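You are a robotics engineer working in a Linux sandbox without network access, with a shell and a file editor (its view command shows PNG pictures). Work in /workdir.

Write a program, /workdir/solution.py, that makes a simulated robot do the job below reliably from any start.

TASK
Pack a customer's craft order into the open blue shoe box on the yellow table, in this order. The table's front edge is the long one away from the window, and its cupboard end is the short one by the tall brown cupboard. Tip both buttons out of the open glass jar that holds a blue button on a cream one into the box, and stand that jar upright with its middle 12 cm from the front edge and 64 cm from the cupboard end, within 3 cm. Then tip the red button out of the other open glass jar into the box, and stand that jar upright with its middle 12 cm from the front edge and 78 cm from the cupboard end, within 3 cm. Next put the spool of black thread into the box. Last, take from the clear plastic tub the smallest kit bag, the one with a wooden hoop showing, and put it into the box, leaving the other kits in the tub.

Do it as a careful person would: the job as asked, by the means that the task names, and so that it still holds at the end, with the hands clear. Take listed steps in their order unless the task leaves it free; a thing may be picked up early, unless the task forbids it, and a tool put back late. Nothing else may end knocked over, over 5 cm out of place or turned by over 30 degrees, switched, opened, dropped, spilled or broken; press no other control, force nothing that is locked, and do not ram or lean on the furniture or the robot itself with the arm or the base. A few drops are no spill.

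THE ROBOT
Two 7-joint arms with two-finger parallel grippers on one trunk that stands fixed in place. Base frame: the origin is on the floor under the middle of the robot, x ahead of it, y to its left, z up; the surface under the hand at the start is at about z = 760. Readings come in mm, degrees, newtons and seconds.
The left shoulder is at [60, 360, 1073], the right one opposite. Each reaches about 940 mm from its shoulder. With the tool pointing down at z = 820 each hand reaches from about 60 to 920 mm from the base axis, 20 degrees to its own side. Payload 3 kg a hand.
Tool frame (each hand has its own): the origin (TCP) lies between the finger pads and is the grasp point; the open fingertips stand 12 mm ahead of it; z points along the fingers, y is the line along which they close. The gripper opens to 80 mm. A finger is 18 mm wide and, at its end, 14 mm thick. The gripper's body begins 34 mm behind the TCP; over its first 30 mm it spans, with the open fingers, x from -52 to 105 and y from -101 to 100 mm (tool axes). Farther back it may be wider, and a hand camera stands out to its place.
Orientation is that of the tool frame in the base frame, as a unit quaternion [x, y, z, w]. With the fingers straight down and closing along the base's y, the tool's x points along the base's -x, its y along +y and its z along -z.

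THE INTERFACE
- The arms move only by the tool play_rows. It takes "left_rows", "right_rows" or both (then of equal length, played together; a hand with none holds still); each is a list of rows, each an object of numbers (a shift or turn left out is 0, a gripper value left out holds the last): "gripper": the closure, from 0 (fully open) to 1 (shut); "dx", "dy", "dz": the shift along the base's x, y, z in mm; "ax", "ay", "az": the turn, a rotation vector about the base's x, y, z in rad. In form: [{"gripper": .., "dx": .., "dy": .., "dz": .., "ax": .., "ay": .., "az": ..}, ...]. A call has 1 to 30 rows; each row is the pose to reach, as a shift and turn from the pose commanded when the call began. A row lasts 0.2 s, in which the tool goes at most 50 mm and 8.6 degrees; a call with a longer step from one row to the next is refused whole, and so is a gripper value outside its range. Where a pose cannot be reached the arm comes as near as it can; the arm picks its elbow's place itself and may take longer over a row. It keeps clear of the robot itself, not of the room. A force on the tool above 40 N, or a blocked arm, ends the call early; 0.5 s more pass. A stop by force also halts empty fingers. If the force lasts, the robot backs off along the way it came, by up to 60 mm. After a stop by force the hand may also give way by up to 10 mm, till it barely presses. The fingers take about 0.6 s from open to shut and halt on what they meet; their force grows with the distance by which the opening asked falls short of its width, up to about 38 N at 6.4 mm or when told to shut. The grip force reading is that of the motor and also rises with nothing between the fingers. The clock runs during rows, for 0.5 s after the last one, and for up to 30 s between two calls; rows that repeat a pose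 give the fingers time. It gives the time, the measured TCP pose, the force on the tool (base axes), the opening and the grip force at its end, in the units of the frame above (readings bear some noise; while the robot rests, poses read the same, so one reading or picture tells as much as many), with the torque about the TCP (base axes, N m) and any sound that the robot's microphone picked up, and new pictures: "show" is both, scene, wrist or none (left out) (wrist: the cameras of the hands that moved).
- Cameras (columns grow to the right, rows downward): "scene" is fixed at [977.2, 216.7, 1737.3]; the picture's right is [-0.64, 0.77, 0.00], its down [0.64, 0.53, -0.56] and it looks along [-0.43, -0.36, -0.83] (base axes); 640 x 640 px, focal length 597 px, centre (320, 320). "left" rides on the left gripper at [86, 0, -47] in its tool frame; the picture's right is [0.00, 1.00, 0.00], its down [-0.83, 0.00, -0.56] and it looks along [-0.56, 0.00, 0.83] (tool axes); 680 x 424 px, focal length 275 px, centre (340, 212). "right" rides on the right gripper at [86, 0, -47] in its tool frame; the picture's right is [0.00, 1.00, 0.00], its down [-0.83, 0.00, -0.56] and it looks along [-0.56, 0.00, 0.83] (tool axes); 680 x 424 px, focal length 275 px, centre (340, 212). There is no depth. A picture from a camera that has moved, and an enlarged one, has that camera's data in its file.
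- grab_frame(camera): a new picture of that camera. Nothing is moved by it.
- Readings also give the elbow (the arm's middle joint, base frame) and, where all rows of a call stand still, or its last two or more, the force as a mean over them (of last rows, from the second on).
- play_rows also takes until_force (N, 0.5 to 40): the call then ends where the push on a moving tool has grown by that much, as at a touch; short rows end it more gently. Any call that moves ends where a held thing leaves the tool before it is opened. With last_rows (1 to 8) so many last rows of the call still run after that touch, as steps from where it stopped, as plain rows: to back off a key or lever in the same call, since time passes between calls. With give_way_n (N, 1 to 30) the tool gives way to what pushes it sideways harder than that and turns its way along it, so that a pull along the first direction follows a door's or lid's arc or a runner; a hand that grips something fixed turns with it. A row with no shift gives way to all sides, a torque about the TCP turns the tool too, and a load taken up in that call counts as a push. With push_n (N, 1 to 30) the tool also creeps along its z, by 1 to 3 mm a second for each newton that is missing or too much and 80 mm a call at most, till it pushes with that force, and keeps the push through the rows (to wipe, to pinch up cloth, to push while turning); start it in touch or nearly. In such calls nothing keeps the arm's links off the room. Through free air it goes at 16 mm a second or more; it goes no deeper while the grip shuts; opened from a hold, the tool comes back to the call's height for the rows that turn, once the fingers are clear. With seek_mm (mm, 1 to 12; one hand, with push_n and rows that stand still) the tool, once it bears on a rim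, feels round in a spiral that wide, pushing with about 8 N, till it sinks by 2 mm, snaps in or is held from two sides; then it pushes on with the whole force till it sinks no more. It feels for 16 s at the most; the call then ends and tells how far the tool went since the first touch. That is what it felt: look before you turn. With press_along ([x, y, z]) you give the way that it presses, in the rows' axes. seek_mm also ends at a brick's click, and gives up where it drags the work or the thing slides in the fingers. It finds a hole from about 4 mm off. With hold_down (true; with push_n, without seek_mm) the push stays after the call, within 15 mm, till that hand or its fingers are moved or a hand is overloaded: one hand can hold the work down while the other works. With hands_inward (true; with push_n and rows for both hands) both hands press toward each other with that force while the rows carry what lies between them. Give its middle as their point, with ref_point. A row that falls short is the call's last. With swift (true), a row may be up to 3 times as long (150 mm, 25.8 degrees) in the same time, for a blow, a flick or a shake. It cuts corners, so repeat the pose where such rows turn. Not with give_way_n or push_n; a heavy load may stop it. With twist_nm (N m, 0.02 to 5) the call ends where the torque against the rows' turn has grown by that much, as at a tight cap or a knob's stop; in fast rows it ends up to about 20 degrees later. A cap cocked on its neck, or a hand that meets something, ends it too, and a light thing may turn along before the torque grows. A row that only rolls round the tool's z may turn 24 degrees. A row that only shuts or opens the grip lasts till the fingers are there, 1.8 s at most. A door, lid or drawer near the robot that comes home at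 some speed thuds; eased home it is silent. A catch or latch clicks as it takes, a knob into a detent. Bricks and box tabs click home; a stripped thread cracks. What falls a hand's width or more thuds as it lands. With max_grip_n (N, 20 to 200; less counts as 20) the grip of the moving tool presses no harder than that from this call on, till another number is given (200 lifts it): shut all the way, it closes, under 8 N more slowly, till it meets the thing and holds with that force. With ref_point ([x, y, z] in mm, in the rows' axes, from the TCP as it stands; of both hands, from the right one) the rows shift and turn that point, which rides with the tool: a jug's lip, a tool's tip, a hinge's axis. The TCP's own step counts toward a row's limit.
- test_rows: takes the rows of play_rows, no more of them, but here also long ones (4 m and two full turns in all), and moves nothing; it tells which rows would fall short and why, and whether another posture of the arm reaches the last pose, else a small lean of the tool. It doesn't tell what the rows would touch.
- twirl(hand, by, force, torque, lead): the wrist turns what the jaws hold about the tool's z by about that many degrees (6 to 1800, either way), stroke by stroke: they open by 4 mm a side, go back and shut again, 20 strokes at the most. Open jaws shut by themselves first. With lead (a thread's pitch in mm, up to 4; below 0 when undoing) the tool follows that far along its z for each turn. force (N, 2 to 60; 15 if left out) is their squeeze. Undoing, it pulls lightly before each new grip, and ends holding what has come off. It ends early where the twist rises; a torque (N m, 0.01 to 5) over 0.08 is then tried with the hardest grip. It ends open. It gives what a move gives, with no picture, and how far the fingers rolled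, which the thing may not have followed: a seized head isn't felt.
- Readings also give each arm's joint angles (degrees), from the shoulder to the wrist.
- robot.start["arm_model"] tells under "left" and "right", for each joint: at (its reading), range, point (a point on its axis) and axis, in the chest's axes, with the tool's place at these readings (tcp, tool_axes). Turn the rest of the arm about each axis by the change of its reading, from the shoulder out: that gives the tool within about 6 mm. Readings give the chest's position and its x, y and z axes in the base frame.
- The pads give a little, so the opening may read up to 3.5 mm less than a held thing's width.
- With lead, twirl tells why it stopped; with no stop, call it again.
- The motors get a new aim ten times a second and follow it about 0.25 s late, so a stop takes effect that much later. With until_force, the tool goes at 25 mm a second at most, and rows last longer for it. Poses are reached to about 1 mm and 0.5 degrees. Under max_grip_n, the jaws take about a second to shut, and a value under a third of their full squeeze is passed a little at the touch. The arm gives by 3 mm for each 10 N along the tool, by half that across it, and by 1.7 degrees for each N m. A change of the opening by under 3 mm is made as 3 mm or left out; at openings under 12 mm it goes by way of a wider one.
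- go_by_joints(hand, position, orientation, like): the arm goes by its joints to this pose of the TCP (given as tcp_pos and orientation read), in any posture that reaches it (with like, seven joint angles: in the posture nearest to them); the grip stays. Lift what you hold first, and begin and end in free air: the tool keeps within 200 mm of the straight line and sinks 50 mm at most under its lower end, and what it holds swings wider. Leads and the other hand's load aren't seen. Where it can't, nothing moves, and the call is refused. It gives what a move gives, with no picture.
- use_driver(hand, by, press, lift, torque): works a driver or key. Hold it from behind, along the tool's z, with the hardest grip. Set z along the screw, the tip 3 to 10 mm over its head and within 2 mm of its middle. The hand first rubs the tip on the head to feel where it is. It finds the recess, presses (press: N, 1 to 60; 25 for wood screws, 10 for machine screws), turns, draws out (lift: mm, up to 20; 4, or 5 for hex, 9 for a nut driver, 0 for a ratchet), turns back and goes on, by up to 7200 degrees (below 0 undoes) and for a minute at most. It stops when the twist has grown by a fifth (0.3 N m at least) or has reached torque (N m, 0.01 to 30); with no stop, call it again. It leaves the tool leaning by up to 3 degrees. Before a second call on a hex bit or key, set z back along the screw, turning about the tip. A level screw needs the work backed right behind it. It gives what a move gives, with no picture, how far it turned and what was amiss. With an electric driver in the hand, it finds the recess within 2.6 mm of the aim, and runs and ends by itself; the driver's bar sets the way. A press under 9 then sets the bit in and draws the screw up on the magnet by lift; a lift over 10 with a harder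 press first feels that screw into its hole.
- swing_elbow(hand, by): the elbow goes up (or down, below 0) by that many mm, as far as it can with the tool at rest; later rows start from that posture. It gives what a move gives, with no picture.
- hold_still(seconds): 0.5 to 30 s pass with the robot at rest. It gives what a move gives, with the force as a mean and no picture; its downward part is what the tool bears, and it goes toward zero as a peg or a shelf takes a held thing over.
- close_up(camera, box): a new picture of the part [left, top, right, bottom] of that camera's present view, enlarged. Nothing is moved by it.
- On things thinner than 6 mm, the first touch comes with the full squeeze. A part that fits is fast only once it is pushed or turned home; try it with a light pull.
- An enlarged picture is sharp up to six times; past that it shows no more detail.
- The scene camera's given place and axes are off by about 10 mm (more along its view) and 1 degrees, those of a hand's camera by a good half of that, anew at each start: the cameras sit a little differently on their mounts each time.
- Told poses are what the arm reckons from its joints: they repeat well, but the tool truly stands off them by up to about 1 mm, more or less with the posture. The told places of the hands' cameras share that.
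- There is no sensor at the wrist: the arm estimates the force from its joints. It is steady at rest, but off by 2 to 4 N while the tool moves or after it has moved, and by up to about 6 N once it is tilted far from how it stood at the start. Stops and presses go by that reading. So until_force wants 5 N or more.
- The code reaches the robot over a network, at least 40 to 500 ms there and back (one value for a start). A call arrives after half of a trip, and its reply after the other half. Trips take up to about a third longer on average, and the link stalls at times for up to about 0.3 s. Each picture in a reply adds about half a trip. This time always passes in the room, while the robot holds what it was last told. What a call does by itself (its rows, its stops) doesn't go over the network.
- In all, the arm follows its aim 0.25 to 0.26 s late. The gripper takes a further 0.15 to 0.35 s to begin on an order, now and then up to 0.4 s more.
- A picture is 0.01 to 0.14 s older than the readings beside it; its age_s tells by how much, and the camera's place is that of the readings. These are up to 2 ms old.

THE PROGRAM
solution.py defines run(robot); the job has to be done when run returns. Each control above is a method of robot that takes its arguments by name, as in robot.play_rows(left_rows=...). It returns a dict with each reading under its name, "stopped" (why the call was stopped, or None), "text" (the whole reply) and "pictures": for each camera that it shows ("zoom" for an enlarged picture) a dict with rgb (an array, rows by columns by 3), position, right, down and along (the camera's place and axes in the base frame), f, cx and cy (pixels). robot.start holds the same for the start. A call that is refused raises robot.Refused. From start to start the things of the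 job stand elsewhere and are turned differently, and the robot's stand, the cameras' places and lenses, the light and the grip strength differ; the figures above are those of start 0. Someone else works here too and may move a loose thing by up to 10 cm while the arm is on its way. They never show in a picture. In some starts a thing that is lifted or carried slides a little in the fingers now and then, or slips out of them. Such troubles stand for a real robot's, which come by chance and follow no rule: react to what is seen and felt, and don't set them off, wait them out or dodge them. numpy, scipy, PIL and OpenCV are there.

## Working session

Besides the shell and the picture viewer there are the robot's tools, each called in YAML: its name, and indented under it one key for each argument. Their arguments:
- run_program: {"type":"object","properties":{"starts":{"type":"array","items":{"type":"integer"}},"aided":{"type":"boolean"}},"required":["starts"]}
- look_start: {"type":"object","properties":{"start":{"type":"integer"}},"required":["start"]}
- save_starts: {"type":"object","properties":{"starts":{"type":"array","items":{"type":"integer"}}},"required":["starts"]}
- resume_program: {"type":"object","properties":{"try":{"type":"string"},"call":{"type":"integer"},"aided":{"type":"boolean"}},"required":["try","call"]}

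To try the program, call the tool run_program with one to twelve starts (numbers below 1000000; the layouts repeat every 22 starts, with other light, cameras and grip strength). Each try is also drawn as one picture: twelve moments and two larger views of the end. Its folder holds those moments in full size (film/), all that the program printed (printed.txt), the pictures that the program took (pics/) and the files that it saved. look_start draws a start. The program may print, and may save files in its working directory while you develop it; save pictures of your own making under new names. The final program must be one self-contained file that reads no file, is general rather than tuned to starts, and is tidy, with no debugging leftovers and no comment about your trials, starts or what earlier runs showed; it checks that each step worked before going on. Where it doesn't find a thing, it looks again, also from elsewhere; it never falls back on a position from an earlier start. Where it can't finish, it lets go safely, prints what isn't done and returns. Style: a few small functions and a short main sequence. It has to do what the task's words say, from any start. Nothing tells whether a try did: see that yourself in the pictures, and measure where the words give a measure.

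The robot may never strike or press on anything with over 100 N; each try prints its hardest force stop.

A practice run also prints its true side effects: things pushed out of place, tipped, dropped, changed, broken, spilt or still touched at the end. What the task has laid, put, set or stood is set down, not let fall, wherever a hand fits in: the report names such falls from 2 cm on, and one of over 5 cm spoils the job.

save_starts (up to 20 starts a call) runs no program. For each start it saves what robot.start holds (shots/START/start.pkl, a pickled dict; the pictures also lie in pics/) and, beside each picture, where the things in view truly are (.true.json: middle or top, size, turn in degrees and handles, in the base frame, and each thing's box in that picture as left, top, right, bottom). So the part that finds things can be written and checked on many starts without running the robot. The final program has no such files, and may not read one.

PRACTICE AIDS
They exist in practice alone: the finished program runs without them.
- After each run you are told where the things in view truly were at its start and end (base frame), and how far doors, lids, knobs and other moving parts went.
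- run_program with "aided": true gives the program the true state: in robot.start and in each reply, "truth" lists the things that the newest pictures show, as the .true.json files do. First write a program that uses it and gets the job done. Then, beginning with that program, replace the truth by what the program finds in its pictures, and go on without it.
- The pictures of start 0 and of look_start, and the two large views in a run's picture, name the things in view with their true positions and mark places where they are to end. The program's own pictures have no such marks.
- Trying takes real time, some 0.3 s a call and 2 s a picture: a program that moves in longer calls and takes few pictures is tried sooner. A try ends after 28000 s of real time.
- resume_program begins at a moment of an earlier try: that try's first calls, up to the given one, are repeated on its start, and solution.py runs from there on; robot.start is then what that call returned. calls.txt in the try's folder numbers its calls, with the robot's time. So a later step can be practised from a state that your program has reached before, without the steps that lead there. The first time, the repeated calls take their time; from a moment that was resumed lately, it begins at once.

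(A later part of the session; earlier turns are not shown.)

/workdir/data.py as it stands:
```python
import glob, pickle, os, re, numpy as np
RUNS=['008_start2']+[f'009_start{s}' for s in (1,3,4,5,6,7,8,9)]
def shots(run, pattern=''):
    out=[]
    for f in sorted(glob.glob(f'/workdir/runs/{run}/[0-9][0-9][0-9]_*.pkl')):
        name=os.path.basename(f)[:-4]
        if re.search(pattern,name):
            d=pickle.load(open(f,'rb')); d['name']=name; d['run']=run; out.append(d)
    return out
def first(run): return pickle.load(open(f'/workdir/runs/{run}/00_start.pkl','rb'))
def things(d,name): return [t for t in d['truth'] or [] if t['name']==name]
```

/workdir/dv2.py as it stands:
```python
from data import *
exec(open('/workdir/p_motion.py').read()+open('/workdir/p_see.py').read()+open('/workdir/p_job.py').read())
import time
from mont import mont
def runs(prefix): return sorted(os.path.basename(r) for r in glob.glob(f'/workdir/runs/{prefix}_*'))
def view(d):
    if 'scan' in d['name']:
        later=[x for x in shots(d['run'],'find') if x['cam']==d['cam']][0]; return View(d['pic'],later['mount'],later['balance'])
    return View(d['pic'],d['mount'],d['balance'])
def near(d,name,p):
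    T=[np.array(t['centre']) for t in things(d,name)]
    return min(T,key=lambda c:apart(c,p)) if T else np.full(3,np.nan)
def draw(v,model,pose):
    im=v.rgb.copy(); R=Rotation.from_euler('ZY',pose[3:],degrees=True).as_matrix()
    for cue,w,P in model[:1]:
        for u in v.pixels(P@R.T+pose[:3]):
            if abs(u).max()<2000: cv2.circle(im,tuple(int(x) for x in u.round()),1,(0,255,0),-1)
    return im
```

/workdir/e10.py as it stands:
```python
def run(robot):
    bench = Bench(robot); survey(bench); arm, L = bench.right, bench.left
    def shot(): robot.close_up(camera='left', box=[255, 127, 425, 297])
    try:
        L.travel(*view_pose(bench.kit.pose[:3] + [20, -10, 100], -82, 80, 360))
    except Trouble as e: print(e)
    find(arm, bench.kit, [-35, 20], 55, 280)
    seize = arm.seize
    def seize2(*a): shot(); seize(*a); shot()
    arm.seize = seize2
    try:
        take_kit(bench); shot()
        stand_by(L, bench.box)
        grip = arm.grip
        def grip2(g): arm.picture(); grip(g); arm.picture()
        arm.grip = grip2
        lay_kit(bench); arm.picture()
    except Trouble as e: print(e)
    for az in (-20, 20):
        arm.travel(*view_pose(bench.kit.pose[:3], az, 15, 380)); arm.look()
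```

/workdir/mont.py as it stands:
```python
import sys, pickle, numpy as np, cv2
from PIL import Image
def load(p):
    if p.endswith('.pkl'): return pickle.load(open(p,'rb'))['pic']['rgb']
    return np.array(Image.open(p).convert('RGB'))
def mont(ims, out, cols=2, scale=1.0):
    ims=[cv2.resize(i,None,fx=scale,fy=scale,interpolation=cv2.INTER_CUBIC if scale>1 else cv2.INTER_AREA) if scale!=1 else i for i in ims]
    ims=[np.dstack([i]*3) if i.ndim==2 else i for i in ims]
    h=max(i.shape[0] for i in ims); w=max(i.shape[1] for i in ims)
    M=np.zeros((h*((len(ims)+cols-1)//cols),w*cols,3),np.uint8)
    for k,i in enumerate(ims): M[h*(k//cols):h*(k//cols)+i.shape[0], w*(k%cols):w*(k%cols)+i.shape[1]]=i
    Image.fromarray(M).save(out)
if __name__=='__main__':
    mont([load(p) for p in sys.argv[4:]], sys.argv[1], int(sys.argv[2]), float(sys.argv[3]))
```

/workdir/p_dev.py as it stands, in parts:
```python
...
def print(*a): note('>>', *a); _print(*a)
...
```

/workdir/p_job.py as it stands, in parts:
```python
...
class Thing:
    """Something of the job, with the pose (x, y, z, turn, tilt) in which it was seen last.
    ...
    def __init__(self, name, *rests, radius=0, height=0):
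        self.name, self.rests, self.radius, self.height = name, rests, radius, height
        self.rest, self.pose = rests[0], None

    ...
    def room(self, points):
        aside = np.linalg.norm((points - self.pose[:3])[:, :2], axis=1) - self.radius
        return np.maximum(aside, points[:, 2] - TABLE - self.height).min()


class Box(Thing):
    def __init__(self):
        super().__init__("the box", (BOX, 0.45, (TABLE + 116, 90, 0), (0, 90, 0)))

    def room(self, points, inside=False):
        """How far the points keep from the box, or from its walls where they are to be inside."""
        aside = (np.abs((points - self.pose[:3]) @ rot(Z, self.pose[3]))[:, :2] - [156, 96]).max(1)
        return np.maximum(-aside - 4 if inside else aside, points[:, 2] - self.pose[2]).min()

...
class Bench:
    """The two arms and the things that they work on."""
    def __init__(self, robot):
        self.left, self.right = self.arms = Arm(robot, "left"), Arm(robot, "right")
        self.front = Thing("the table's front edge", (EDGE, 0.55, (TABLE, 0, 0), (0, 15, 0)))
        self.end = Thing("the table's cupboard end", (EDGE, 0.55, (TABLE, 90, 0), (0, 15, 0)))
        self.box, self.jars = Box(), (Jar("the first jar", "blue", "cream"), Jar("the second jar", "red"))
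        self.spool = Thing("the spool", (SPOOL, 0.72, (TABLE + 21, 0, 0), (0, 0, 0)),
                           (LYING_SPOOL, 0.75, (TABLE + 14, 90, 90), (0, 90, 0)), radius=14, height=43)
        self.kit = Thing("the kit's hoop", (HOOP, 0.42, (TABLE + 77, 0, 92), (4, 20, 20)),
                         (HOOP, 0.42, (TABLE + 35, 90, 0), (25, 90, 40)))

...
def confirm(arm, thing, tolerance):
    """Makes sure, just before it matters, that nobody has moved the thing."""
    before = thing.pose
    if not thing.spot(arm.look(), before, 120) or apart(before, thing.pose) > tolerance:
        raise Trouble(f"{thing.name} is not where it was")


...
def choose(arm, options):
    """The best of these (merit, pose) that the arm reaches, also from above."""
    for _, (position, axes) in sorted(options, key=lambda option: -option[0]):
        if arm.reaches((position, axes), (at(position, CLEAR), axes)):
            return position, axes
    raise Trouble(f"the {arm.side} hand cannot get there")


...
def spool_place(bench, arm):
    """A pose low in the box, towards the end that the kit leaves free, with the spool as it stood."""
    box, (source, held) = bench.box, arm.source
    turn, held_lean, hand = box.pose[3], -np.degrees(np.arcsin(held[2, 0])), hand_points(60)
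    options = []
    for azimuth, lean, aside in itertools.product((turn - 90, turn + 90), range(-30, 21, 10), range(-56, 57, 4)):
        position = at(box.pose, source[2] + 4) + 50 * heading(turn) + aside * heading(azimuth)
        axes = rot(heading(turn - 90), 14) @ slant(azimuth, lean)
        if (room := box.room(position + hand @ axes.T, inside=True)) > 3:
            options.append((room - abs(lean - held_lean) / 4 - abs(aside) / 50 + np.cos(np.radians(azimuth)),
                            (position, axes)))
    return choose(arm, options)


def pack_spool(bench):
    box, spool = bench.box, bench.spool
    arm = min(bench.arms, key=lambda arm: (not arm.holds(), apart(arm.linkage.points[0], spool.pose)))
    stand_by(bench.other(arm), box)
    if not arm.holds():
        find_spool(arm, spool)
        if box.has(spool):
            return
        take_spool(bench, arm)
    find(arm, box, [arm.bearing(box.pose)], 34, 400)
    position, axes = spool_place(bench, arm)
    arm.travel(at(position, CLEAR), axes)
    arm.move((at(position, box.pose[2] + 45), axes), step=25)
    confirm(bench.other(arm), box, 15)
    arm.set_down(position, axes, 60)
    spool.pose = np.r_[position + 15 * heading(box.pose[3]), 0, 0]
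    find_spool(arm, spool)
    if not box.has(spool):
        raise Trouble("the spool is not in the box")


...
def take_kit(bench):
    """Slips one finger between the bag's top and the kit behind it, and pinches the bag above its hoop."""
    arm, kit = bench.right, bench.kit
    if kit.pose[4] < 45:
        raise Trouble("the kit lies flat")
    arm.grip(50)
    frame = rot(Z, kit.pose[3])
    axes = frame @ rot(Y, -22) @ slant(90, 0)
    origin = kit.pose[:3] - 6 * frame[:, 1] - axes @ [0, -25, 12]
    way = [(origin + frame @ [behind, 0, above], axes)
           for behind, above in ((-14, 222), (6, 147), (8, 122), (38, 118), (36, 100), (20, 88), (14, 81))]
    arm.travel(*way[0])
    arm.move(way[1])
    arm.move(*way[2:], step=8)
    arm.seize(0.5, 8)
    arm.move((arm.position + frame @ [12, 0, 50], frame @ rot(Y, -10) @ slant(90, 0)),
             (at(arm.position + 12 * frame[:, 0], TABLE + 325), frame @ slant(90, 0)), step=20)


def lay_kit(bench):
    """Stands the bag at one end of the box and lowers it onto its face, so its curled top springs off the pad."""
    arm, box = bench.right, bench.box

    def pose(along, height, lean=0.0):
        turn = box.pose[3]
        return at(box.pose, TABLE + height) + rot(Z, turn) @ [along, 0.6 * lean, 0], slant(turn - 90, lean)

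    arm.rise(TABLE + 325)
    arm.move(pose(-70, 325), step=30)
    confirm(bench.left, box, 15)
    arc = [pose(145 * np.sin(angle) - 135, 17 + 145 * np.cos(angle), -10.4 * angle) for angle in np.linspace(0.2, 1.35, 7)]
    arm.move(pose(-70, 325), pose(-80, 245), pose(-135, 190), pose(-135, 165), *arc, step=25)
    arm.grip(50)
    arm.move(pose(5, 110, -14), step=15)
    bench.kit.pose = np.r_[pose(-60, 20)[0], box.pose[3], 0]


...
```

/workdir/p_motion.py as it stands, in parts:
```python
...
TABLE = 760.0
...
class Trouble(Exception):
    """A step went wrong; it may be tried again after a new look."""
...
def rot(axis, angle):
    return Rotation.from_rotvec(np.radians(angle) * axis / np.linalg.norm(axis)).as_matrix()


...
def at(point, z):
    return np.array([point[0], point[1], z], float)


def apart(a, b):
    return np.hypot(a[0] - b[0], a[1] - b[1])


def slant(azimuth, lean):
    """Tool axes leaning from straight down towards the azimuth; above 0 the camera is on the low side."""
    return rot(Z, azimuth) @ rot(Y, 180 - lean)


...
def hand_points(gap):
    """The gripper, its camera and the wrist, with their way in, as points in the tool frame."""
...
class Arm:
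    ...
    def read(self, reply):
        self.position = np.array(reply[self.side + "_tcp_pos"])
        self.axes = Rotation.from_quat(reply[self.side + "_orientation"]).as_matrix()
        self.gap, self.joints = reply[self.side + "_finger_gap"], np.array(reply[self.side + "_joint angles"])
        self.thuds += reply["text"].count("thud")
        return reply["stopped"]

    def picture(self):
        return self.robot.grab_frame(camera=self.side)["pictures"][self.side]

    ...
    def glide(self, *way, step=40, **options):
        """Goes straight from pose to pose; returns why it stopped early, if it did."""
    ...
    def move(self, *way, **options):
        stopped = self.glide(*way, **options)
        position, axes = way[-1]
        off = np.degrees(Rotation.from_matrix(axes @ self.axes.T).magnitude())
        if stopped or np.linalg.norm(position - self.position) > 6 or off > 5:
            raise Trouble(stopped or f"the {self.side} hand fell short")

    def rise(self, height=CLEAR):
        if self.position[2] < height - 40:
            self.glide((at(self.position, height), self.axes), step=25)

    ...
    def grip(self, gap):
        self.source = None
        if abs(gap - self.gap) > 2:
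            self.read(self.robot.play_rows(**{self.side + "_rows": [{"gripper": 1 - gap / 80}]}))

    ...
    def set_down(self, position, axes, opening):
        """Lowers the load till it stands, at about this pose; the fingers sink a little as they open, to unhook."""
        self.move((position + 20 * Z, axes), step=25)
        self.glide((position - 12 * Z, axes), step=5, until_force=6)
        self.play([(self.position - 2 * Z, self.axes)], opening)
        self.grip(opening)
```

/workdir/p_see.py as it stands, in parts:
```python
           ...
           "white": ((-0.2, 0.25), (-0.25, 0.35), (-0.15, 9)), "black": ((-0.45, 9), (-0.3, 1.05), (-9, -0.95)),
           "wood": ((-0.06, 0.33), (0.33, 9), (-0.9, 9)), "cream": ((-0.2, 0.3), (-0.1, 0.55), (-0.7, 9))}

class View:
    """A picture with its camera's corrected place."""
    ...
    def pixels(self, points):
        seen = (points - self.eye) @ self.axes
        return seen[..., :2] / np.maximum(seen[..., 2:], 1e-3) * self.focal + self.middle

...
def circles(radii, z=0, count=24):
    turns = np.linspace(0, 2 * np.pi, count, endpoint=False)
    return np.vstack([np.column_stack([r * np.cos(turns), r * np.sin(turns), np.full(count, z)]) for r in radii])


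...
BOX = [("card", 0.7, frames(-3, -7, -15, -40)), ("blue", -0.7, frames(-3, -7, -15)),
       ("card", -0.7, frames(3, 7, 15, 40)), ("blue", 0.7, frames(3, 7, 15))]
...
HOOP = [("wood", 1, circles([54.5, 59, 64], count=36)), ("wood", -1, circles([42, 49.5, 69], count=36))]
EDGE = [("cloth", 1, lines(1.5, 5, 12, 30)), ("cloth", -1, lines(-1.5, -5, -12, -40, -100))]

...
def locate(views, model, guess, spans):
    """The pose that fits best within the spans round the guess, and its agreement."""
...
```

```bash
cd /workdir && python3 - <<'EOF'
s=open('p_see.py').read()
s=s.replace('''"cream": ((-0.2, 0.3), (-0.1, 0.55), (-0.7, 9))}''','''"cream": ((-0.2, 0.3), (-0.1, 0.55), (-0.7, 9)),
           "purple": ((-9, -0.4), (-0.1, 0.42), (-9, 9))}''')
s=s.replace('''EDGE = [''','''BACKING = [("purple", 1, circles([10, 22, 34], count=12)), ("purple", -1, circles([90]))]
EDGE = [''')
open('p_see.py','w').write(s)

s=open('p_job.py').read()
s=s.replace('''        self.kit = Thing("the kit's hoop", (HOOP, 0.42, (TABLE + 77, 0, 92), (4, 20, 20)),
                         (HOOP, 0.42, (TABLE + 35, 90, 0), (25, 90, 40)))''','''        self.kit = Thing("the kit with the hoop", (HOOP, 0.42, (TABLE + 77, 0, 92), (4, 20, 20)),
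                         (HOOP, 0.42, (TABLE + 35, 90, 0), (25, 90, 40)), (BACKING, 0.65, (TABLE + 25, 0, 0), (0, 0, 0)))''')
s=s.replace("((-14, 222), (6, 147), (8, 122), (38, 118), (36, 100), (20, 88), (14, 81))","((-14, 222), (6, 147), (8, 122), (32, 117), (29, 103), (18, 88), (14, 81))")
s=s.replace("frame @ [12, 0, 50]","frame @ [16, 0, 50]").replace("arm.position + 12 * frame[:, 0]","arm.position + 16 * frame[:, 0]")
old=s[s.index('    def pose(along, height, lean=0.0):'):s.index("    bench.kit.pose = np.r_[pose(-60")]
new='''    def pose(along, height, lean, trail):
        frame = rot(Z, box.pose[3])
        return at(box.pose, TABLE + height) + frame @ [along, -0.6 * lean, 0], frame @ rot(Y, trail) @ slant(-90, -lean)

    arm.rise(TABLE + 325)
    arm.move(pose(-55, 325, 0, 22), step=20)
    confirm(bench.left, box, 15)
    arc = [pose(147 * np.sin(angle) - 140, 17 + 147 * np.cos(angle), 10.4 * angle, 21 * (1.35 - angle))
           for angle in np.linspace(0.3, 1.35, 7)]
    arm.move(pose(-65, 260, 0, 22), pose(-95, 185, 0, 22), *arc, step=20)
    arm.grip(50)
    arm.move(pose(5, 110, 14, 0), step=15)
'''
s=s.replace(old,new).replace("pose(-60, 20)[0]","pose(-80, 20, 0, 0)[0]")
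open('p_job.py','w').write(s)
EOF
cat > t5.py <<'EOF'
from dv2 import *
from multiprocessing import Pool
print(rot(Y,22)@slant(-90,0)[:,2], rot(Z,90)@rot(Y,22)@slant(-90,0)[:,2], np.allclose(rot(Z,90)@slant(-90,-14),slant(0,-14)))
def job(run):
    V=[view(d) for d in shots(run,'scan')] if False else None
    S=shots(run); m={d['cam']:d for d in S if 'scan' not in d['name']}
    V=[View(d['pic'],m[d['cam']]['mount'],m[d['cam']]['balance']) for d in S if 'scan' in d['name']]
    p,s=locate(V,BACKING,[650,0,785,0,0],[300,550,0,0,0]); o=f'{run} survey false {s:.2f} {p[:2].round()}'
    V=[view(d) for d in shots(run,'find') if d['cam']=='right'][:2]
    p,s=locate(V,BACKING,[753,-400,785,0,0],[130,130,0,0,0]); o+=f' near false {s:.2f} {p[:2].round()}'
    D=shots(run,'run-run')[-2:]; V=[view(d) for d in D]; c=np.array(things(D[0],'dream catcher kit')[0]['centre'])
    p,s=locate(V,BACKING,[*c[:2],785,0,0],[130,130,0,0,0]); o+=f' true {s:.2f} {(p[:3]-c).round()}'
    p,s=locate(V,HOOP,[*c[:2],795,90,0],[130,130,25,90,40]); o+=f' hoop {s:.2f} {(p[:3]-c).round()}'
    return o
print('\n'.join(Pool(5).map(job,runs('022'))))
EOF
python3 t5.py
```

```text
[-3.74606593e-01 -1.22464680e-16 -9.27183855e-01] [ 3.92853069e-17 -3.74606593e-01 -9.27183855e-01] True
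022_start11 survey false 0.19 [ 830. -340.] near false 0.19 [ 847. -286.] true 0.06 [ 4. 15. -3.] hoop 0.38 [23.  1. -1.]
022_start14 survey false 0.15 [ 816. -311.] near false 0.16 [ 852. -286.] true 1.00 [  9. -39.  11.] hoop 0.24 [36. 58.  1.]
022_start15 survey false 0.19 [ 827. -341.] near false 0.16 [ 842. -287.] true 1.00 [-14. -45.  11.] hoop 0.30 [  8. -24.   3.]
022_start16 survey false 0.13 [ 816. -350.] near false 0.12 [ 843. -340.] true 1.00 [-17. -44.   7.] hoop 0.27 [-33. -48.   4.]
022_start17 survey false 0.20 [ 822. -143.] near false 0.14 [ 845. -288.] true 0.99 [ 10. -36.   2.] hoop 0.29 [ -7. -42.  27.]
022_start3 survey false 0.14 [ 722. -189.] near false 0.13 [ 847. -386.] true 1.00 [  4. -43.  11.] hoop 0.31 [  3. -23.  -1.]
022_start6 survey false 0.14 [ 719. -190.] near false 0.12 [ 846. -391.] true 1.00 [-21. -39.  11.] hoop 0.29 [ -7. -28.   4.]
022_start7 survey false 0.20 [825. 106.] near false 0.16 [ 800. -287.] true 1.00 [-15. -42.  11.] hoop 0.31 [  6. -24.  -4.]
```

```bash
cd /workdir && python3 - <<'EOF'
s=open('p_motion.py').read()
s=s.replace('''        self.move((position + 20 * Z, axes), step=25)
        self.glide((position - 12 * Z, axes), step=5, until_force=6)
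''','''        self.move((position + 35 * Z, axes), step=25)
        self.glide((position - 12 * Z, axes), step=5, until_force=6)
        if self.position[2] > position[2] + 22:
            raise Trouble("something lies in the way")
''')
open('p_motion.py','w').write(s)
s=open('p_job.py').read()
s=s.replace("(HOOP, 0.42, (TABLE + 35, 90, 0), (25, 90, 40)), (BACKING, 0.65,","(HOOP, 0.36, (TABLE + 35, 90, 0), (25, 90, 40)), (BACKING, 0.55,")
s=s.replace('''        super().__init__("the box", (BOX, 0.45, (TABLE + 116, 90, 0), (0, 90, 0)))
''','''        super().__init__("the box", (BOX, 0.45, (TABLE + 116, 90, 0), (0, 90, 0)))
        self.tried = []
''')
old=s[s.index("            options.append((room - abs(lean - held_lean)"):s.index("def pack_spool")]
new='''            fresh = min([30] + [apart(position, tried) for tried in box.tried])
            merit = room + fresh - abs(lean - held_lean) / 4 - abs(aside) / 50 + np.cos(np.radians(azimuth))
            options.append((merit, (position, axes)))
    return choose(arm, options)


'''
s=s.replace(old,new)
s=s.replace('''    arm.set_down(position, axes, 60)
''','''    box.tried.append(position)
    arm.set_down(position, axes, 60)
''')
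open('p_job.py','w').write(s)
s=open('p_dev.py').read()
open('p_dev.py','w').write(s)
EOF
cat p_motion.py p_see.py p_job.py e10.py p_dev.py > solution.py
```

```text
(no output)
```

run_program:
  starts: [3,11,17,18,19,0,2,9,10,12]
  aided: true

```text
start 3: the program ran to its end; ended at 89 s after 45 calls; force stops 0; side effects: none; picture: runs/023_start3/film.png
truly, at the start (base frame, mm): tall jam jar middle [650.0, 120.0, 804.0], turned -90.0 degrees; shoe box middle [548.0, -211.0, 818.0], turned 90.0 degrees; coat button middle [650.0, 120.0, 771.0], turned -90.0 degrees; yellow table top [550.0, 320.0, 760.0], turned -90.0 degrees; tall jam jar middle [690.0, 250.0, 804.0], turned -90.0 degrees; coat button middle [690.0, 250.0, 766.0], turned -90.0 degrees; thread spool middle [712.0, 50.0, 781.0], turned 129.0 degrees; stock shoe box top [548.0, -211.0, 764.0], turned 90.0 degrees; dream catcher kit middle [759.0, -414.0, 860.0], turned -90.0 degrees
truly, at the end (base frame, mm): tall jam jar middle [650.0, 120.0, 804.0], turned -90.0 degrees; shoe box middle [548.0, -211.0, 818.0], turned 90.0 degrees; coat button middle [650.0, 120.0, 771.0], turned -90.0 degrees; coat button middle [650.0, 120.0, 766.0], turned -90.0 degrees; yellow table top [550.0, 320.0, 760.0], turned -90.0 degrees; tall jam jar middle [690.0, 250.0, 804.0], turned -90.0 degrees; coat button middle [690.0, 250.0, 766.0], turned -90.0 degrees; thread spool middle [712.0, 50.0, 781.0], turned 129.0 degrees; stock shoe box top [548.0, -211.0, 764.0], turned 90.0 degrees; dream catcher kit middle [554.0, -243.0, 774.0]; colouring kit middle [813.0, -383.0, 891.0], turned -91.0 degrees; scratch art kit middle [786.0, -417.0, 866.0]; lolly stick kit middle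 [830.0, -420.0, 871.0], turned -89.0 degrees; clear plastic tub middle [783.0, -417.0, 809.0], turned -90.0 degrees; navy fabric pack middle [763.0, -168.0, 773.0], turned -85.0 degrees

start 11: the program ran to its end; ended at 99 s after 45 calls; force stops 0; side effects: none; picture: runs/023_start11/film.png
truly, at the start (base frame, mm): tall jam jar middle [650.0, 220.0, 804.0], turned -90.0 degrees; shoe box middle [510.0, -88.0, 818.0], turned -113.0 degrees; coat button middle [650.0, 220.0, 771.0], turned -90.0 degrees; yellow table top [550.0, 420.0, 760.0], turned -90.0 degrees; tall jam jar middle [690.0, 350.0, 804.0], turned -90.0 degrees; coat button middle [690.0, 350.0, 766.0], turned -90.0 degrees; thread spool middle [758.0, 154.0, 781.0], turned -95.0 degrees; stock shoe box top [510.0, -88.0, 764.0], turned -113.0 degrees; dream catcher kit middle [759.0, -314.0, 860.0], turned -90.0 degrees
truly, at the end (base frame, mm): tall jam jar middle [650.0, 220.0, 804.0], turned -90.0 degrees; shoe box middle [510.0, -88.0, 818.0], turned -113.0 degrees; coat button middle [650.0, 220.0, 771.0], turned -90.0 degrees; yellow table top [550.0, 420.0, 760.0], turned -90.0 degrees; tall jam jar middle [690.0, 350.0, 804.0], turned -90.0 degrees; coat button middle [690.0, 350.0, 766.0], turned -90.0 degrees; thread spool middle [758.0, 154.0, 781.0], turned -95.0 degrees; stock shoe box top [510.0, -88.0, 764.0], turned -113.0 degrees; dream catcher kit middle [491.0, -120.0, 775.0]; scratch art kit middle [786.0, -316.0, 866.0]; colouring kit middle [813.0, -283.0, 891.0], turned -91.0 degrees
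truly, parts that move: left stock cupboard door turns from 0 (shut) to 92 (open) degrees: 0 at the start, 0 to 0 on the way, 0 at the end

start 17: the program ran to its end; ended at 95 s after 45 calls; force stops 0; side effects: none; picture: runs/023_start17/film.png
truly, at the start (base frame, mm): tall jam jar middle [650.0, 220.0, 804.0], turned -90.0 degrees; shoe box middle [530.0, -80.0, 818.0], turned -90.0 degrees; coat button middle [650.0, 220.0, 771.0], turned -90.0 degrees; yellow table top [550.0, 420.0, 760.0], turned -90.0 degrees; tall jam jar middle [690.0, 350.0, 804.0], turned -90.0 degrees; coat button middle [690.0, 350.0, 766.0], turned -90.0 degrees; thread spool middle [699.0, 51.0, 781.0], turned -148.0 degrees; stock shoe box top [530.0, -80.0, 764.0], turned -90.0 degrees; dream catcher kit middle [759.0, -314.0, 860.0], turned -90.0 degrees
truly, at the end (base frame, mm): tall jam jar middle [650.0, 220.0, 804.0], turned -90.0 degrees; shoe box middle [529.0, -81.0, 818.0], turned -90.0 degrees; coat button middle [650.0, 220.0, 771.0], turned -90.0 degrees; coat button middle [650.0, 220.0, 766.0], turned -90.0 degrees; yellow table top [550.0, 420.0, 760.0], turned -90.0 degrees; tall jam jar middle [690.0, 350.0, 804.0], turned -90.0 degrees; coat button middle [690.0, 350.0, 766.0], turned -90.0 degrees; thread spool middle [699.0, 51.0, 781.0], turned -148.0 degrees; stock shoe box top [529.0, -81.0, 764.0], turned -90.0 degrees; dream catcher kit middle [532.0, -147.0, 816.0]; colouring kit middle [813.0, -283.0, 891.0], turned -91.0 degrees; scratch art kit middle [786.0, -317.0, 866.0]; navy fabric pack middle [763.0, -68.0, 773.0], turned -85.0 degrees; lolly stick kit middle [830.0, -320.0, 871.0], turned -89.0 degrees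; clear plastic tub middle [783.0, -317.0, 809.0], turned -90.0 degrees
truly, parts that move: left stock cupboard door turns from 0 (shut) to 92 (open) degrees: 0 at the start, 0 to 0 on the way, 0 at the end

start 18: the program ran to its end; ended at 103 s after 45 calls; force stops 0; side effects: kit dream catcher was dropped, not set down; dream catcher kit was let fall 7 cm into its place; picture: runs/023_start18/film.png
truly, at the start (base frame, mm): tall jam jar middle [700.0, 220.0, 804.0], turned -90.0 degrees; shoe box middle [580.0, -80.0, 818.0], turned -90.0 degrees; coat button middle [700.0, 220.0, 771.0], turned -90.0 degrees; coat button middle [700.0, 220.0, 766.0], turned -90.0 degrees; yellow table top [600.0, 420.0, 760.0], turned -90.0 degrees; tall jam jar middle [740.0, 350.0, 804.0], turned -90.0 degrees; coat button middle [740.0, 350.0, 766.0], turned -90.0 degrees; thread spool middle [741.0, 51.0, 781.0], turned -22.0 degrees; stock shoe box top [580.0, -80.0, 764.0], turned -90.0 degrees; dream catcher kit middle [809.0, -314.0, 860.0], turned -90.0 degrees; colouring kit middle [863.0, -284.0, 891.0], turned -91.0 degrees; scratch art kit middle [834.0, -318.0, 867.0], turned -91.0 degrees; lolly stick kit middle [879.0, -320.0, 871.0], turned -89.0 degrees; handwritten price card middle [1009.0, -353.0, 1021.0], turned -90.0 degrees
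truly, at the end (base frame, mm): tall jam jar middle [700.0, 220.0, 804.0], turned -90.0 degrees; shoe box middle [580.0, -80.0, 818.0], turned -90.0 degrees; coat button middle [700.0, 220.0, 771.0], turned -90.0 degrees; coat button middle [700.0, 220.0, 766.0], turned -90.0 degrees; yellow table top [600.0, 420.0, 760.0], turned -90.0 degrees; tall jam jar middle [740.0, 350.0, 804.0], turned -90.0 degrees; coat button middle [740.0, 350.0, 766.0], turned -90.0 degrees; thread spool middle [741.0, 51.0, 781.0], turned -22.0 degrees; stock shoe box top [580.0, -80.0, 764.0], turned -90.0 degrees; dream catcher kit middle [593.0, -9.0, 781.0]; colouring kit middle [863.0, -283.0, 891.0], turned -91.0 degrees; scratch art kit middle [836.0, -317.0, 866.0]; navy fabric pack middle [813.0, -68.0, 773.0], turned -85.0 degrees; lolly stick kit middle [880.0, -320.0, 871.0], turned -89.0 degrees; clear plastic tub middle [833.0, -317.0, 809.0], turned -90.0 degrees

start 19: the program ran to its end; ended at 88 s after 45 calls; force stops 0; side effects: none; picture: runs/023_start19/film.png
truly, at the start (base frame, mm): tall jam jar middle [650.0, 170.0, 804.0], turned -90.0 degrees; shoe box middle [530.0, -130.0, 818.0], turned -90.0 degrees; coat button middle [650.0, 170.0, 771.0], turned -90.0 degrees; yellow table top [550.0, 370.0, 760.0], turned -90.0 degrees; tall jam jar middle [690.0, 300.0, 804.0], turned -90.0 degrees; coat button middle [690.0, 300.0, 766.0], turned -90.0 degrees; thread spool middle [787.0, -8.0, 781.0], turned -101.0 degrees; stock shoe box top [530.0, -130.0, 764.0], turned -90.0 degrees; dream catcher kit middle [759.0, -364.0, 860.0], turned -90.0 degrees; colouring kit middle [813.0, -334.0, 891.0], turned -91.0 degrees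; scratch art kit middle [783.0, -368.0, 867.0], turned -91.0 degrees
truly, at the end (base frame, mm): tall jam jar middle [650.0, 170.0, 804.0], turned -90.0 degrees; shoe box middle [530.0, -130.0, 818.0], turned -90.0 degrees; coat button middle [650.0, 170.0, 771.0], turned -90.0 degrees; coat button middle [650.0, 170.0, 766.0], turned -90.0 degrees; yellow table top [550.0, 370.0, 760.0], turned -90.0 degrees; tall jam jar middle [690.0, 300.0, 804.0], turned -90.0 degrees; coat button middle [690.0, 300.0, 766.0], turned -90.0 degrees; thread spool middle [787.0, -8.0, 781.0], turned -101.0 degrees; stock shoe box top [530.0, -130.0, 764.0], turned -90.0 degrees; dream catcher kit middle [533.0, -156.0, 774.0]; colouring kit middle [813.0, -333.0, 891.0], turned -91.0 degrees; scratch art kit middle [787.0, -367.0, 866.0]; navy fabric pack middle [763.0, -118.0, 773.0], turned -85.0 degrees; lolly stick kit middle [830.0, -370.0, 871.0], turned -89.0 degrees; clear plastic tub middle [783.0, -367.0, 809.0], turned -90.0 degrees

start 0: the program ran to its end; ended at 88 s after 45 calls; force stops 0; side effects: none; picture: runs/023_start0/film.png
truly, at the start (base frame, mm): tall jam jar middle [650.0, 120.0, 804.0], turned -90.0 degrees; shoe box middle [542.0, -140.0, 818.0], turned 83.0 degrees; coat button middle [650.0, 120.0, 771.0], turned -90.0 degrees; yellow table top [550.0, 320.0, 760.0], turned -90.0 degrees; tall jam jar middle [690.0, 250.0, 804.0], turned -90.0 degrees; coat button middle [690.0, 250.0, 766.0], turned -90.0 degrees; thread spool middle [771.0, 38.0, 781.0], turned -11.0 degrees; stock shoe box top [542.0, -140.0, 764.0], turned 83.0 degrees; dream catcher kit middle [759.0, -414.0, 860.0], turned -90.0 degrees
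truly, at the end (base frame, mm): tall jam jar middle [650.0, 120.0, 804.0], turned -90.0 degrees; shoe box middle [542.0, -140.0, 818.0], turned 83.0 degrees; coat button middle [650.0, 120.0, 771.0], turned -90.0 degrees; yellow table top [550.0, 320.0, 760.0], turned -90.0 degrees; tall jam jar middle [690.0, 250.0, 804.0], turned -90.0 degrees; coat button middle [690.0, 250.0, 766.0], turned -90.0 degrees; thread spool middle [771.0, 38.0, 781.0], turned -11.0 degrees; stock shoe box top [542.0, -140.0, 764.0], turned 83.0 degrees; dream catcher kit middle [537.0, -164.0, 774.0]; colouring kit middle [813.0, -383.0, 891.0], turned -91.0 degrees; scratch art kit middle [786.0, -417.0, 866.0]; navy fabric pack middle [763.0, -168.0, 773.0], turned -85.0 degrees; lolly stick kit middle [829.0, -420.0, 871.0], turned -89.0 degrees; clear plastic tub middle [783.0, -417.0, 809.0], turned -90.0 degrees

start 2: the program ran to its end; ended at 99 s after 45 calls; force stops 0; side effects: none; picture: runs/023_start2/film.png
truly, at the start (base frame, mm): tall jam jar middle [700.0, 170.0, 804.0], turned -90.0 degrees; shoe box middle [591.0, -74.0, 818.0], turned 86.0 degrees; coat button middle [700.0, 170.0, 771.0], turned -90.0 degrees; yellow table top [600.0, 370.0, 760.0], turned -90.0 degrees; tall jam jar middle [740.0, 300.0, 804.0], turned -90.0 degrees; coat button middle [740.0, 300.0, 766.0], turned -90.0 degrees; thread spool middle [797.0, 128.0, 781.0], turned -27.0 degrees; stock shoe box top [591.0, -74.0, 764.0], turned 86.0 degrees; dream catcher kit middle [809.0, -364.0, 860.0], turned -90.0 degrees
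truly, at the end (base frame, mm): tall jam jar middle [700.0, 170.0, 804.0], turned -90.0 degrees; shoe box middle [591.0, -74.0, 818.0], turned 86.0 degrees; coat button middle [700.0, 170.0, 771.0], turned -90.0 degrees; yellow table top [600.0, 370.0, 760.0], turned -90.0 degrees; tall jam jar middle [740.0, 300.0, 804.0], turned -90.0 degrees; coat button middle [740.0, 300.0, 766.0], turned -90.0 degrees; thread spool middle [797.0, 128.0, 781.0], turned -27.0 degrees; stock shoe box top [591.0, -74.0, 764.0], turned 86.0 degrees; dream catcher kit middle [600.0, -108.0, 775.0]; colouring kit middle [863.0, -333.0, 891.0], turned -91.0 degrees; navy fabric pack middle [813.0, -118.0, 773.0], turned -85.0 degrees; scratch art kit middle [835.0, -366.0, 866.0]; lolly stick kit middle [880.0, -370.0, 871.0], turned -89.0 degrees; clear plastic tub middle [833.0, -367.0, 809.0], turned -90.0 degrees

start 9: the program ran to its end; ended at 100 s after 45 calls; force stops 0; side effects: none; picture: runs/023_start9/film.png
truly, at the start (base frame, mm): tall jam jar middle [700.0, 220.0, 804.0], turned -90.0 degrees; shoe box middle [581.0, -54.0, 818.0], turned 89.0 degrees; coat button middle [700.0, 220.0, 771.0], turned -90.0 degrees; yellow table top [600.0, 420.0, 760.0], turned -90.0 degrees; tall jam jar middle [740.0, 350.0, 804.0], turned -90.0 degrees; coat button middle [740.0, 350.0, 766.0], turned -90.0 degrees; thread spool middle [802.0, 193.0, 781.0], turned -12.0 degrees; stock shoe box top [581.0, -54.0, 764.0], turned 89.0 degrees; dream catcher kit middle [809.0, -314.0, 860.0], turned -90.0 degrees
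truly, at the end (base frame, mm): tall jam jar middle [700.0, 220.0, 804.0], turned -90.0 degrees; shoe box middle [581.0, -54.0, 818.0], turned 89.0 degrees; coat button middle [700.0, 220.0, 771.0], turned -90.0 degrees; yellow table top [600.0, 420.0, 760.0], turned -90.0 degrees; tall jam jar middle [740.0, 350.0, 804.0], turned -90.0 degrees; coat button middle [740.0, 350.0, 766.0], turned -90.0 degrees; thread spool middle [802.0, 193.0, 781.0], turned -12.0 degrees; stock shoe box top [581.0, -54.0, 764.0], turned 89.0 degrees; dream catcher kit middle [585.0, -92.0, 775.0]; colouring kit middle [863.0, -283.0, 891.0], turned -91.0 degrees; scratch art kit middle [836.0, -317.0, 866.0]; navy fabric pack middle [813.0, -68.0, 773.0], turned -85.0 degrees; lolly stick kit middle [880.0, -320.0, 871.0], turned -89.0 degrees; clear plastic tub middle [833.0, -317.0, 809.0], turned -90.0 degrees

start 10: the program ran to its end; ended at 104 s after 45 calls; force stops 0; side effects: none; picture: runs/023_start10/film.png
truly, at the start (base frame, mm): tall jam jar middle [650.0, 120.0, 804.0], turned -90.0 degrees; shoe box middle [535.0, -229.0, 818.0], turned -84.0 degrees; coat button middle [650.0, 120.0, 771.0], turned -90.0 degrees; yellow table top [550.0, 320.0, 760.0], turned -90.0 degrees; tall jam jar middle [690.0, 250.0, 804.0], turned -90.0 degrees; coat button middle [690.0, 250.0, 766.0], turned -90.0 degrees; thread spool middle [761.0, 43.0, 781.0], turned -96.0 degrees; stock shoe box top [535.0, -229.0, 764.0], turned -84.0 degrees; dream catcher kit middle [759.0, -414.0, 860.0], turned -90.0 degrees
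truly, at the end (base frame, mm): tall jam jar middle [650.0, 120.0, 804.0], turned -90.0 degrees; shoe box middle [535.0, -229.0, 818.0], turned -84.0 degrees; coat button middle [650.0, 120.0, 771.0], turned -90.0 degrees; coat button middle [650.0, 120.0, 766.0], turned -90.0 degrees; yellow table top [550.0, 320.0, 760.0], turned -90.0 degrees; tall jam jar middle [690.0, 250.0, 804.0], turned -90.0 degrees; coat button middle [690.0, 250.0, 766.0], turned -90.0 degrees; thread spool middle [761.0, 43.0, 781.0], turned -96.0 degrees; stock shoe box top [535.0, -229.0, 764.0], turned -84.0 degrees; dream catcher kit middle [540.0, -256.0, 774.0]; scratch art kit middle [786.0, -417.0, 866.0]; colouring kit middle [813.0, -383.0, 891.0], turned -91.0 degrees; lolly stick kit middle [830.0, -420.0, 871.0], turned -89.0 degrees; clear plastic tub middle [783.0, -417.0, 809.0], turned -90.0 degrees; navy fabric pack middle [763.0, -168.0, 773.0], turned -85.0 degrees

start 12: the program ran to its end; ended at 98 s after 45 calls; force stops 0; side effects: kit dream catcher is still touched; picture: runs/023_start12/film.png
truly, at the start (base frame, mm): tall jam jar middle [650.0, 120.0, 804.0], turned -90.0 degrees; shoe box middle [530.0, -158.0, 818.0], turned 92.0 degrees; coat button middle [650.0, 120.0, 771.0], turned -90.0 degrees; coat button middle [650.0, 120.0, 766.0], turned -90.0 degrees; yellow table top [550.0, 320.0, 760.0], turned -90.0 degrees; tall jam jar middle [690.0, 250.0, 804.0], turned -90.0 degrees; coat button middle [690.0, 250.0, 766.0], turned -90.0 degrees; thread spool middle [717.0, 49.0, 781.0], turned 163.0 degrees; stock shoe box top [530.0, -158.0, 764.0], turned 92.0 degrees; dream catcher kit middle [759.0, -414.0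, 860.0], turned -90.0 degrees; colouring kit middle [813.0, -384.0, 891.0], turned -91.0 degrees; navy fabric pack middle [763.0, -168.0, 773.0], turned -85.0 degrees; scratch art kit middle [783.0, -418.0, 867.0], turned -91.0 degrees; lolly stick kit middle [829.0, -420.0, 871.0], turned -89.0 degrees; handwritten price card middle [959.0, -453.0, 1021.0], turned -90.0 degrees
truly, at the end (base frame, mm): tall jam jar middle [650.0, 120.0, 804.0], turned -90.0 degrees; shoe box middle [530.0, -158.0, 818.0], turned 92.0 degrees; coat button middle [650.0, 120.0, 771.0], turned -90.0 degrees; yellow table top [550.0, 320.0, 760.0], turned -90.0 degrees; tall jam jar middle [690.0, 250.0, 804.0], turned -90.0 degrees; coat button middle [690.0, 250.0, 766.0], turned -90.0 degrees; thread spool middle [717.0, 49.0, 781.0], turned 163.0 degrees; stock shoe box top [530.0, -158.0, 764.0], turned 92.0 degrees; dream catcher kit middle [493.0, -232.0, 994.0]; colouring kit middle [813.0, -383.0, 891.0], turned -91.0 degrees; scratch art kit middle [785.0, -416.0, 866.0]; navy fabric pack middle [763.0, -168.0, 773.0], turned -85.0 degrees; lolly stick kit middle [830.0, -420.0, 871.0], turned -89.0 degrees; clear plastic tub middle [783.0, -417.0, 809.0], turned -90.0 degrees
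```

```bash
cd /workdir && cat > t6.py <<'EOF'
from dv2 import *
import sys
ims=[]
for r in sys.argv[1:]:
    S=[d for d in shots(r) if 'scan' not in d['name'] and 'find' not in d['name']]
    f=lambda im: cv2.resize(im,(220,220),interpolation=cv2.INTER_AREA)
    c=(slice(60,424),slice(158,522))
    def z(d):
        im=d['pic']['rgb'][::-1,::-1]; h=len(im); return f(im[int(h*.25):int(h*.95),int(h*.45):int(h*1.15)] if im.shape[1]>1.2*h else im[int(h*.3):,int(h*.3):])
    d=S[3]; v=view(d); t=things(d,'dream catcher kit')[0]; u=v.pixels(np.array(t['centre'])).round().astype(int)
    hang=cv2.copyMakeBorder(v.rgb,100,100,100,100,cv2.BORDER_CONSTANT)[u[1]+20:u[1]+180,u[0]+20:u[0]+180][::-1,::-1]
    ims+=[z(S[0]),z(S[1]),f(hang)]+[f(S[k]['pic']['rgb'][c]) for k in (4,5,6,7)]
mont(ims,'v/a.png',7,1)
EOF
python3 t6.py 023_start12 023_start18 023_start17 023_start11 023_start2 023_start9
```

```text
(no output)
```

View /workdir/v/a.png

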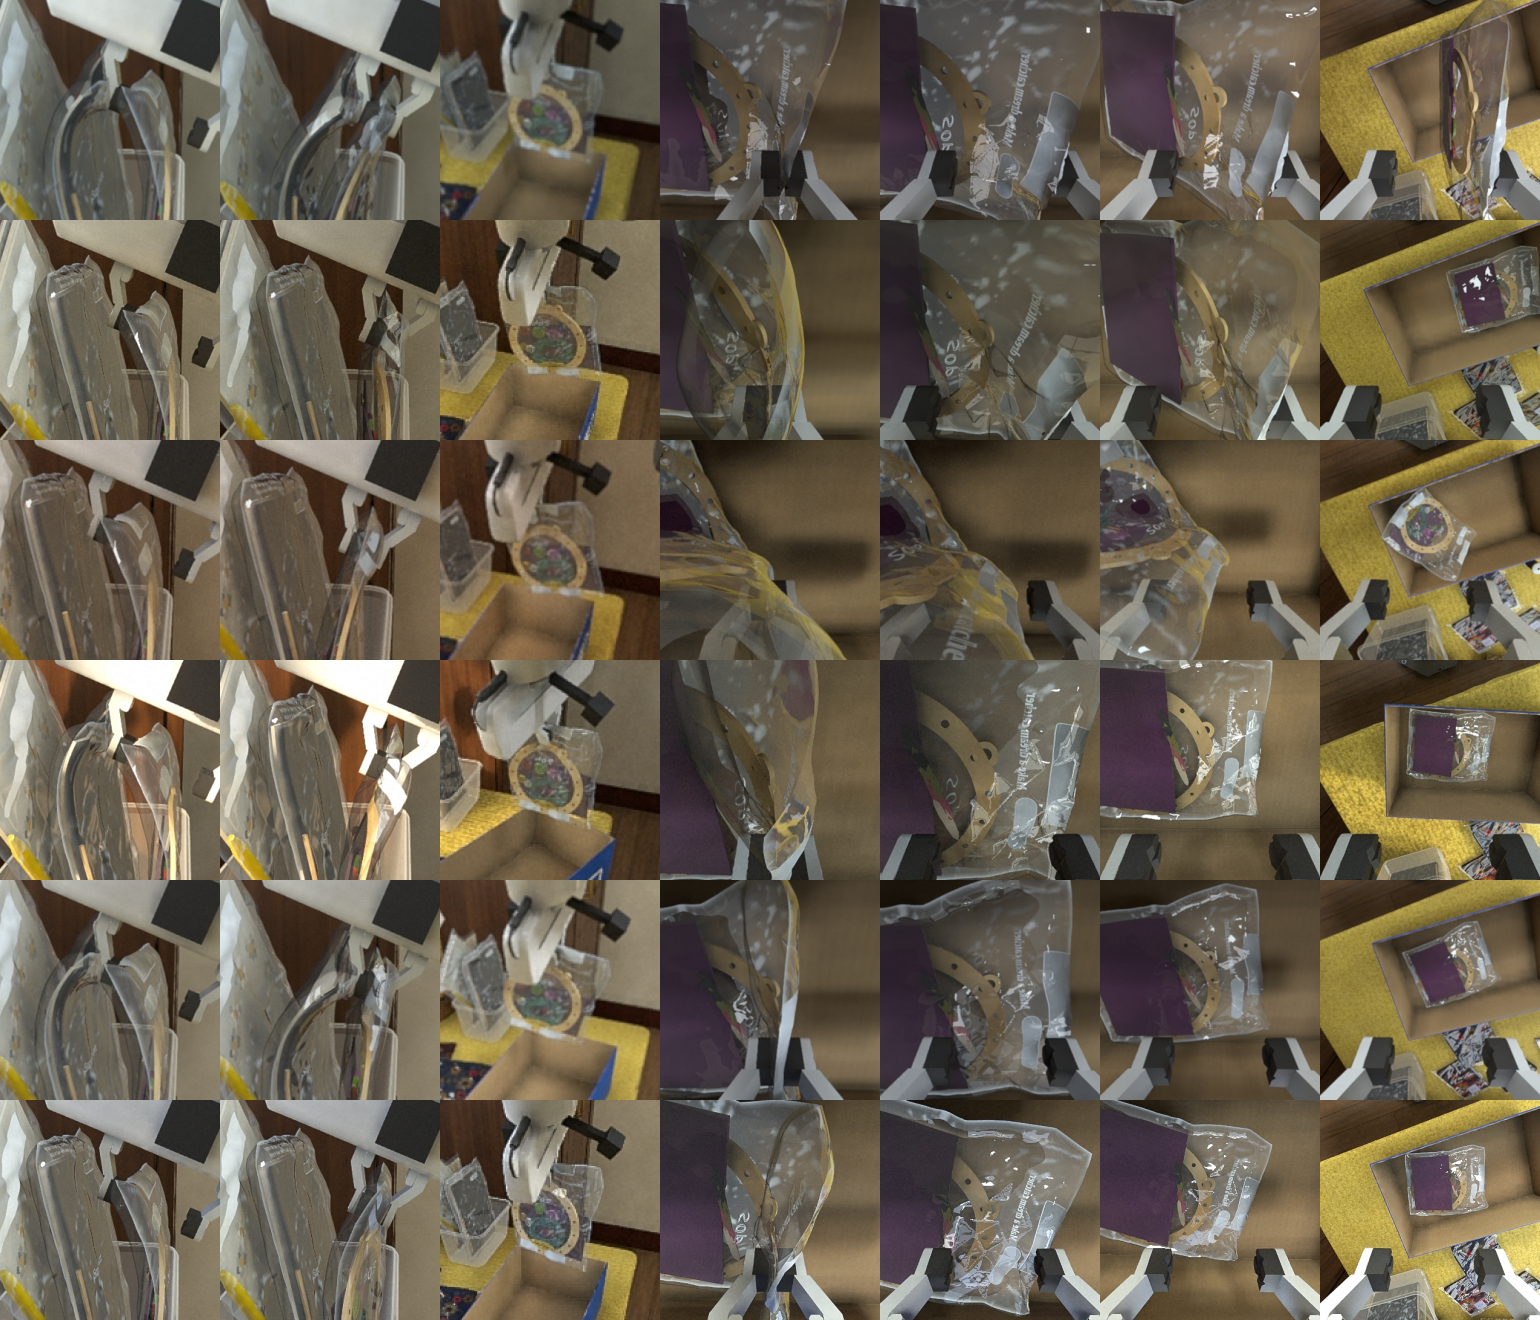

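```bash
cd /workdir
python3 - <<'EOF'
from dv2 import *
b=Box(); b.pose=np.array([530,-130,876,90,0.])
for lean in (8,12,16,20,24,28):
    o=[]
    for aside in (-20,-12,-6,0,6,12,20):
        fr=rot(Z,90); p=at(b.pose,TABLE+22)+fr@[0,-aside,0]; A=fr@slant(-90,-lean)
        o.append(round(b.room(p+hand_points(80)@A.T,inside=True)))
    print(lean,o)
print(rot(Z,90)@[0,-8,0])
EOF
grep -n "lay_kit" runs/023_start12/log.txt runs/023_start18/log.txt | cut -c1-150
```

```text
8 [-29, -22, -16, -10, -4, 2, 9]
12 [-22, -17, -11, -5, 1, 7, 2]
16 [-16, -12, -6, 0, 6, 1, -4]
20 [-9, -6, 0, 6, 0, -5, -9]
24 [-4, 0, 1, 0, -6, -11, -14]
28 [2, 0, -6, -6, -11, -17, -19]
[ 8.00000000e+00 -1.77635684e-15  0.00000000e+00]
runs/023_start12/log.txt:49:#33 run-lay_kit play r t=80.2 p=[534,-214,1085] Fz=1.5 gap=2.6/3.2 q=[14,-4,10,121,-20,72,29] 
runs/023_start12/log.txt:50:#34 lay_kit-confirm look left kit[530,-225,1005]
runs/023_start12/log.txt:52:#35 run-lay_kit play r t=85.7 p=[541,-154,809] Fz=0.1 gap=2.9/3.5 q=[7,28,14,121,-3,44,21] 
runs/023_start12/log.txt:53:#36 lay_kit-grip2 look right kit[530,-213,784]
runs/023_start12/log.txt:54:#37 lay_kit-grip2 play r t=91.5 p=[541,-154,809] Fz=0.5 gap=50.4/0.0 q=[7,28,14,121,-3,44,20] 
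runs/023_start12/log.txt:55:#38 lay_kit-grip2 look right kit[531,-206,786]
runs/023_start12/log.txt:56:#39 run-lay_kit play r t=93.2 p=[540,-152,870] Fz=-0.4 gap=50.4/0.0 q=[6,20,15,122,-1,51,20] 
runs/023_start18/log.txt:49:#33 run-lay_kit play r t=85.5 p=[582,-136,1085] Fz=-0.4 gap=2.0/29.8 q=[29,8,0,104,-19,78,34] 
runs/023_start18/log.txt:50:#34 lay_kit-confirm look left kit[570,-147,1020]
runs/023_start18/log.txt:52:#35 run-lay_kit play r t=91.5 p=[590,-76,810] Fz=0.9 gap=2.0/30.1 q=[21,36,5,104,3,51,23] 
runs/023_start18/log.txt:53:#36 lay_kit-grip2 look right kit[573,-124,788]
runs/023_start18/log.txt:54:#37 lay_kit-grip2 play r t=93.7 p=[590,-76,810] Fz=-0.1 gap=49.9/0.0 q=[21,36,5,104,3,51,23] 
runs/023_start18/log.txt:55:#38 lay_kit-grip2 look right kit[577,-120,786]
runs/023_start18/log.txt:56:#39 run-lay_kit play r t=96.0 p=[589,-76,870] Fz=-1.2 gap=49.9/0.0 q=[21,30,5,105,3,57,24] 
```

```bash
cd /workdir && cat > e11.py <<'EOF'
def run(robot):
    bench = Bench(robot); arm = bench.right
    p, A = arm.position, arm.axes
    along = A[:, 1]; aside = np.cross(along, Z)
    A2 = rot(along, -2 if (rot(along, -2) @ A)[2, 0] > A[2, 0] else 2) @ A
    low = at(p, TABLE + 22) - 2 * aside + 3 * along
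    print(arm.glide((low, A2), step=6, until_force=8)); arm.picture()
    arm.grip(80); arm.picture()
    arm.move((at(low, TABLE + 70), A2), step=15); arm.picture()
    arm.move((at(low, TABLE + 140), A2), step=15); arm.picture()
EOF
cat p_motion.py p_see.py p_job.py e11.py p_dev.py > solution.py
```

```text
(no output)
```

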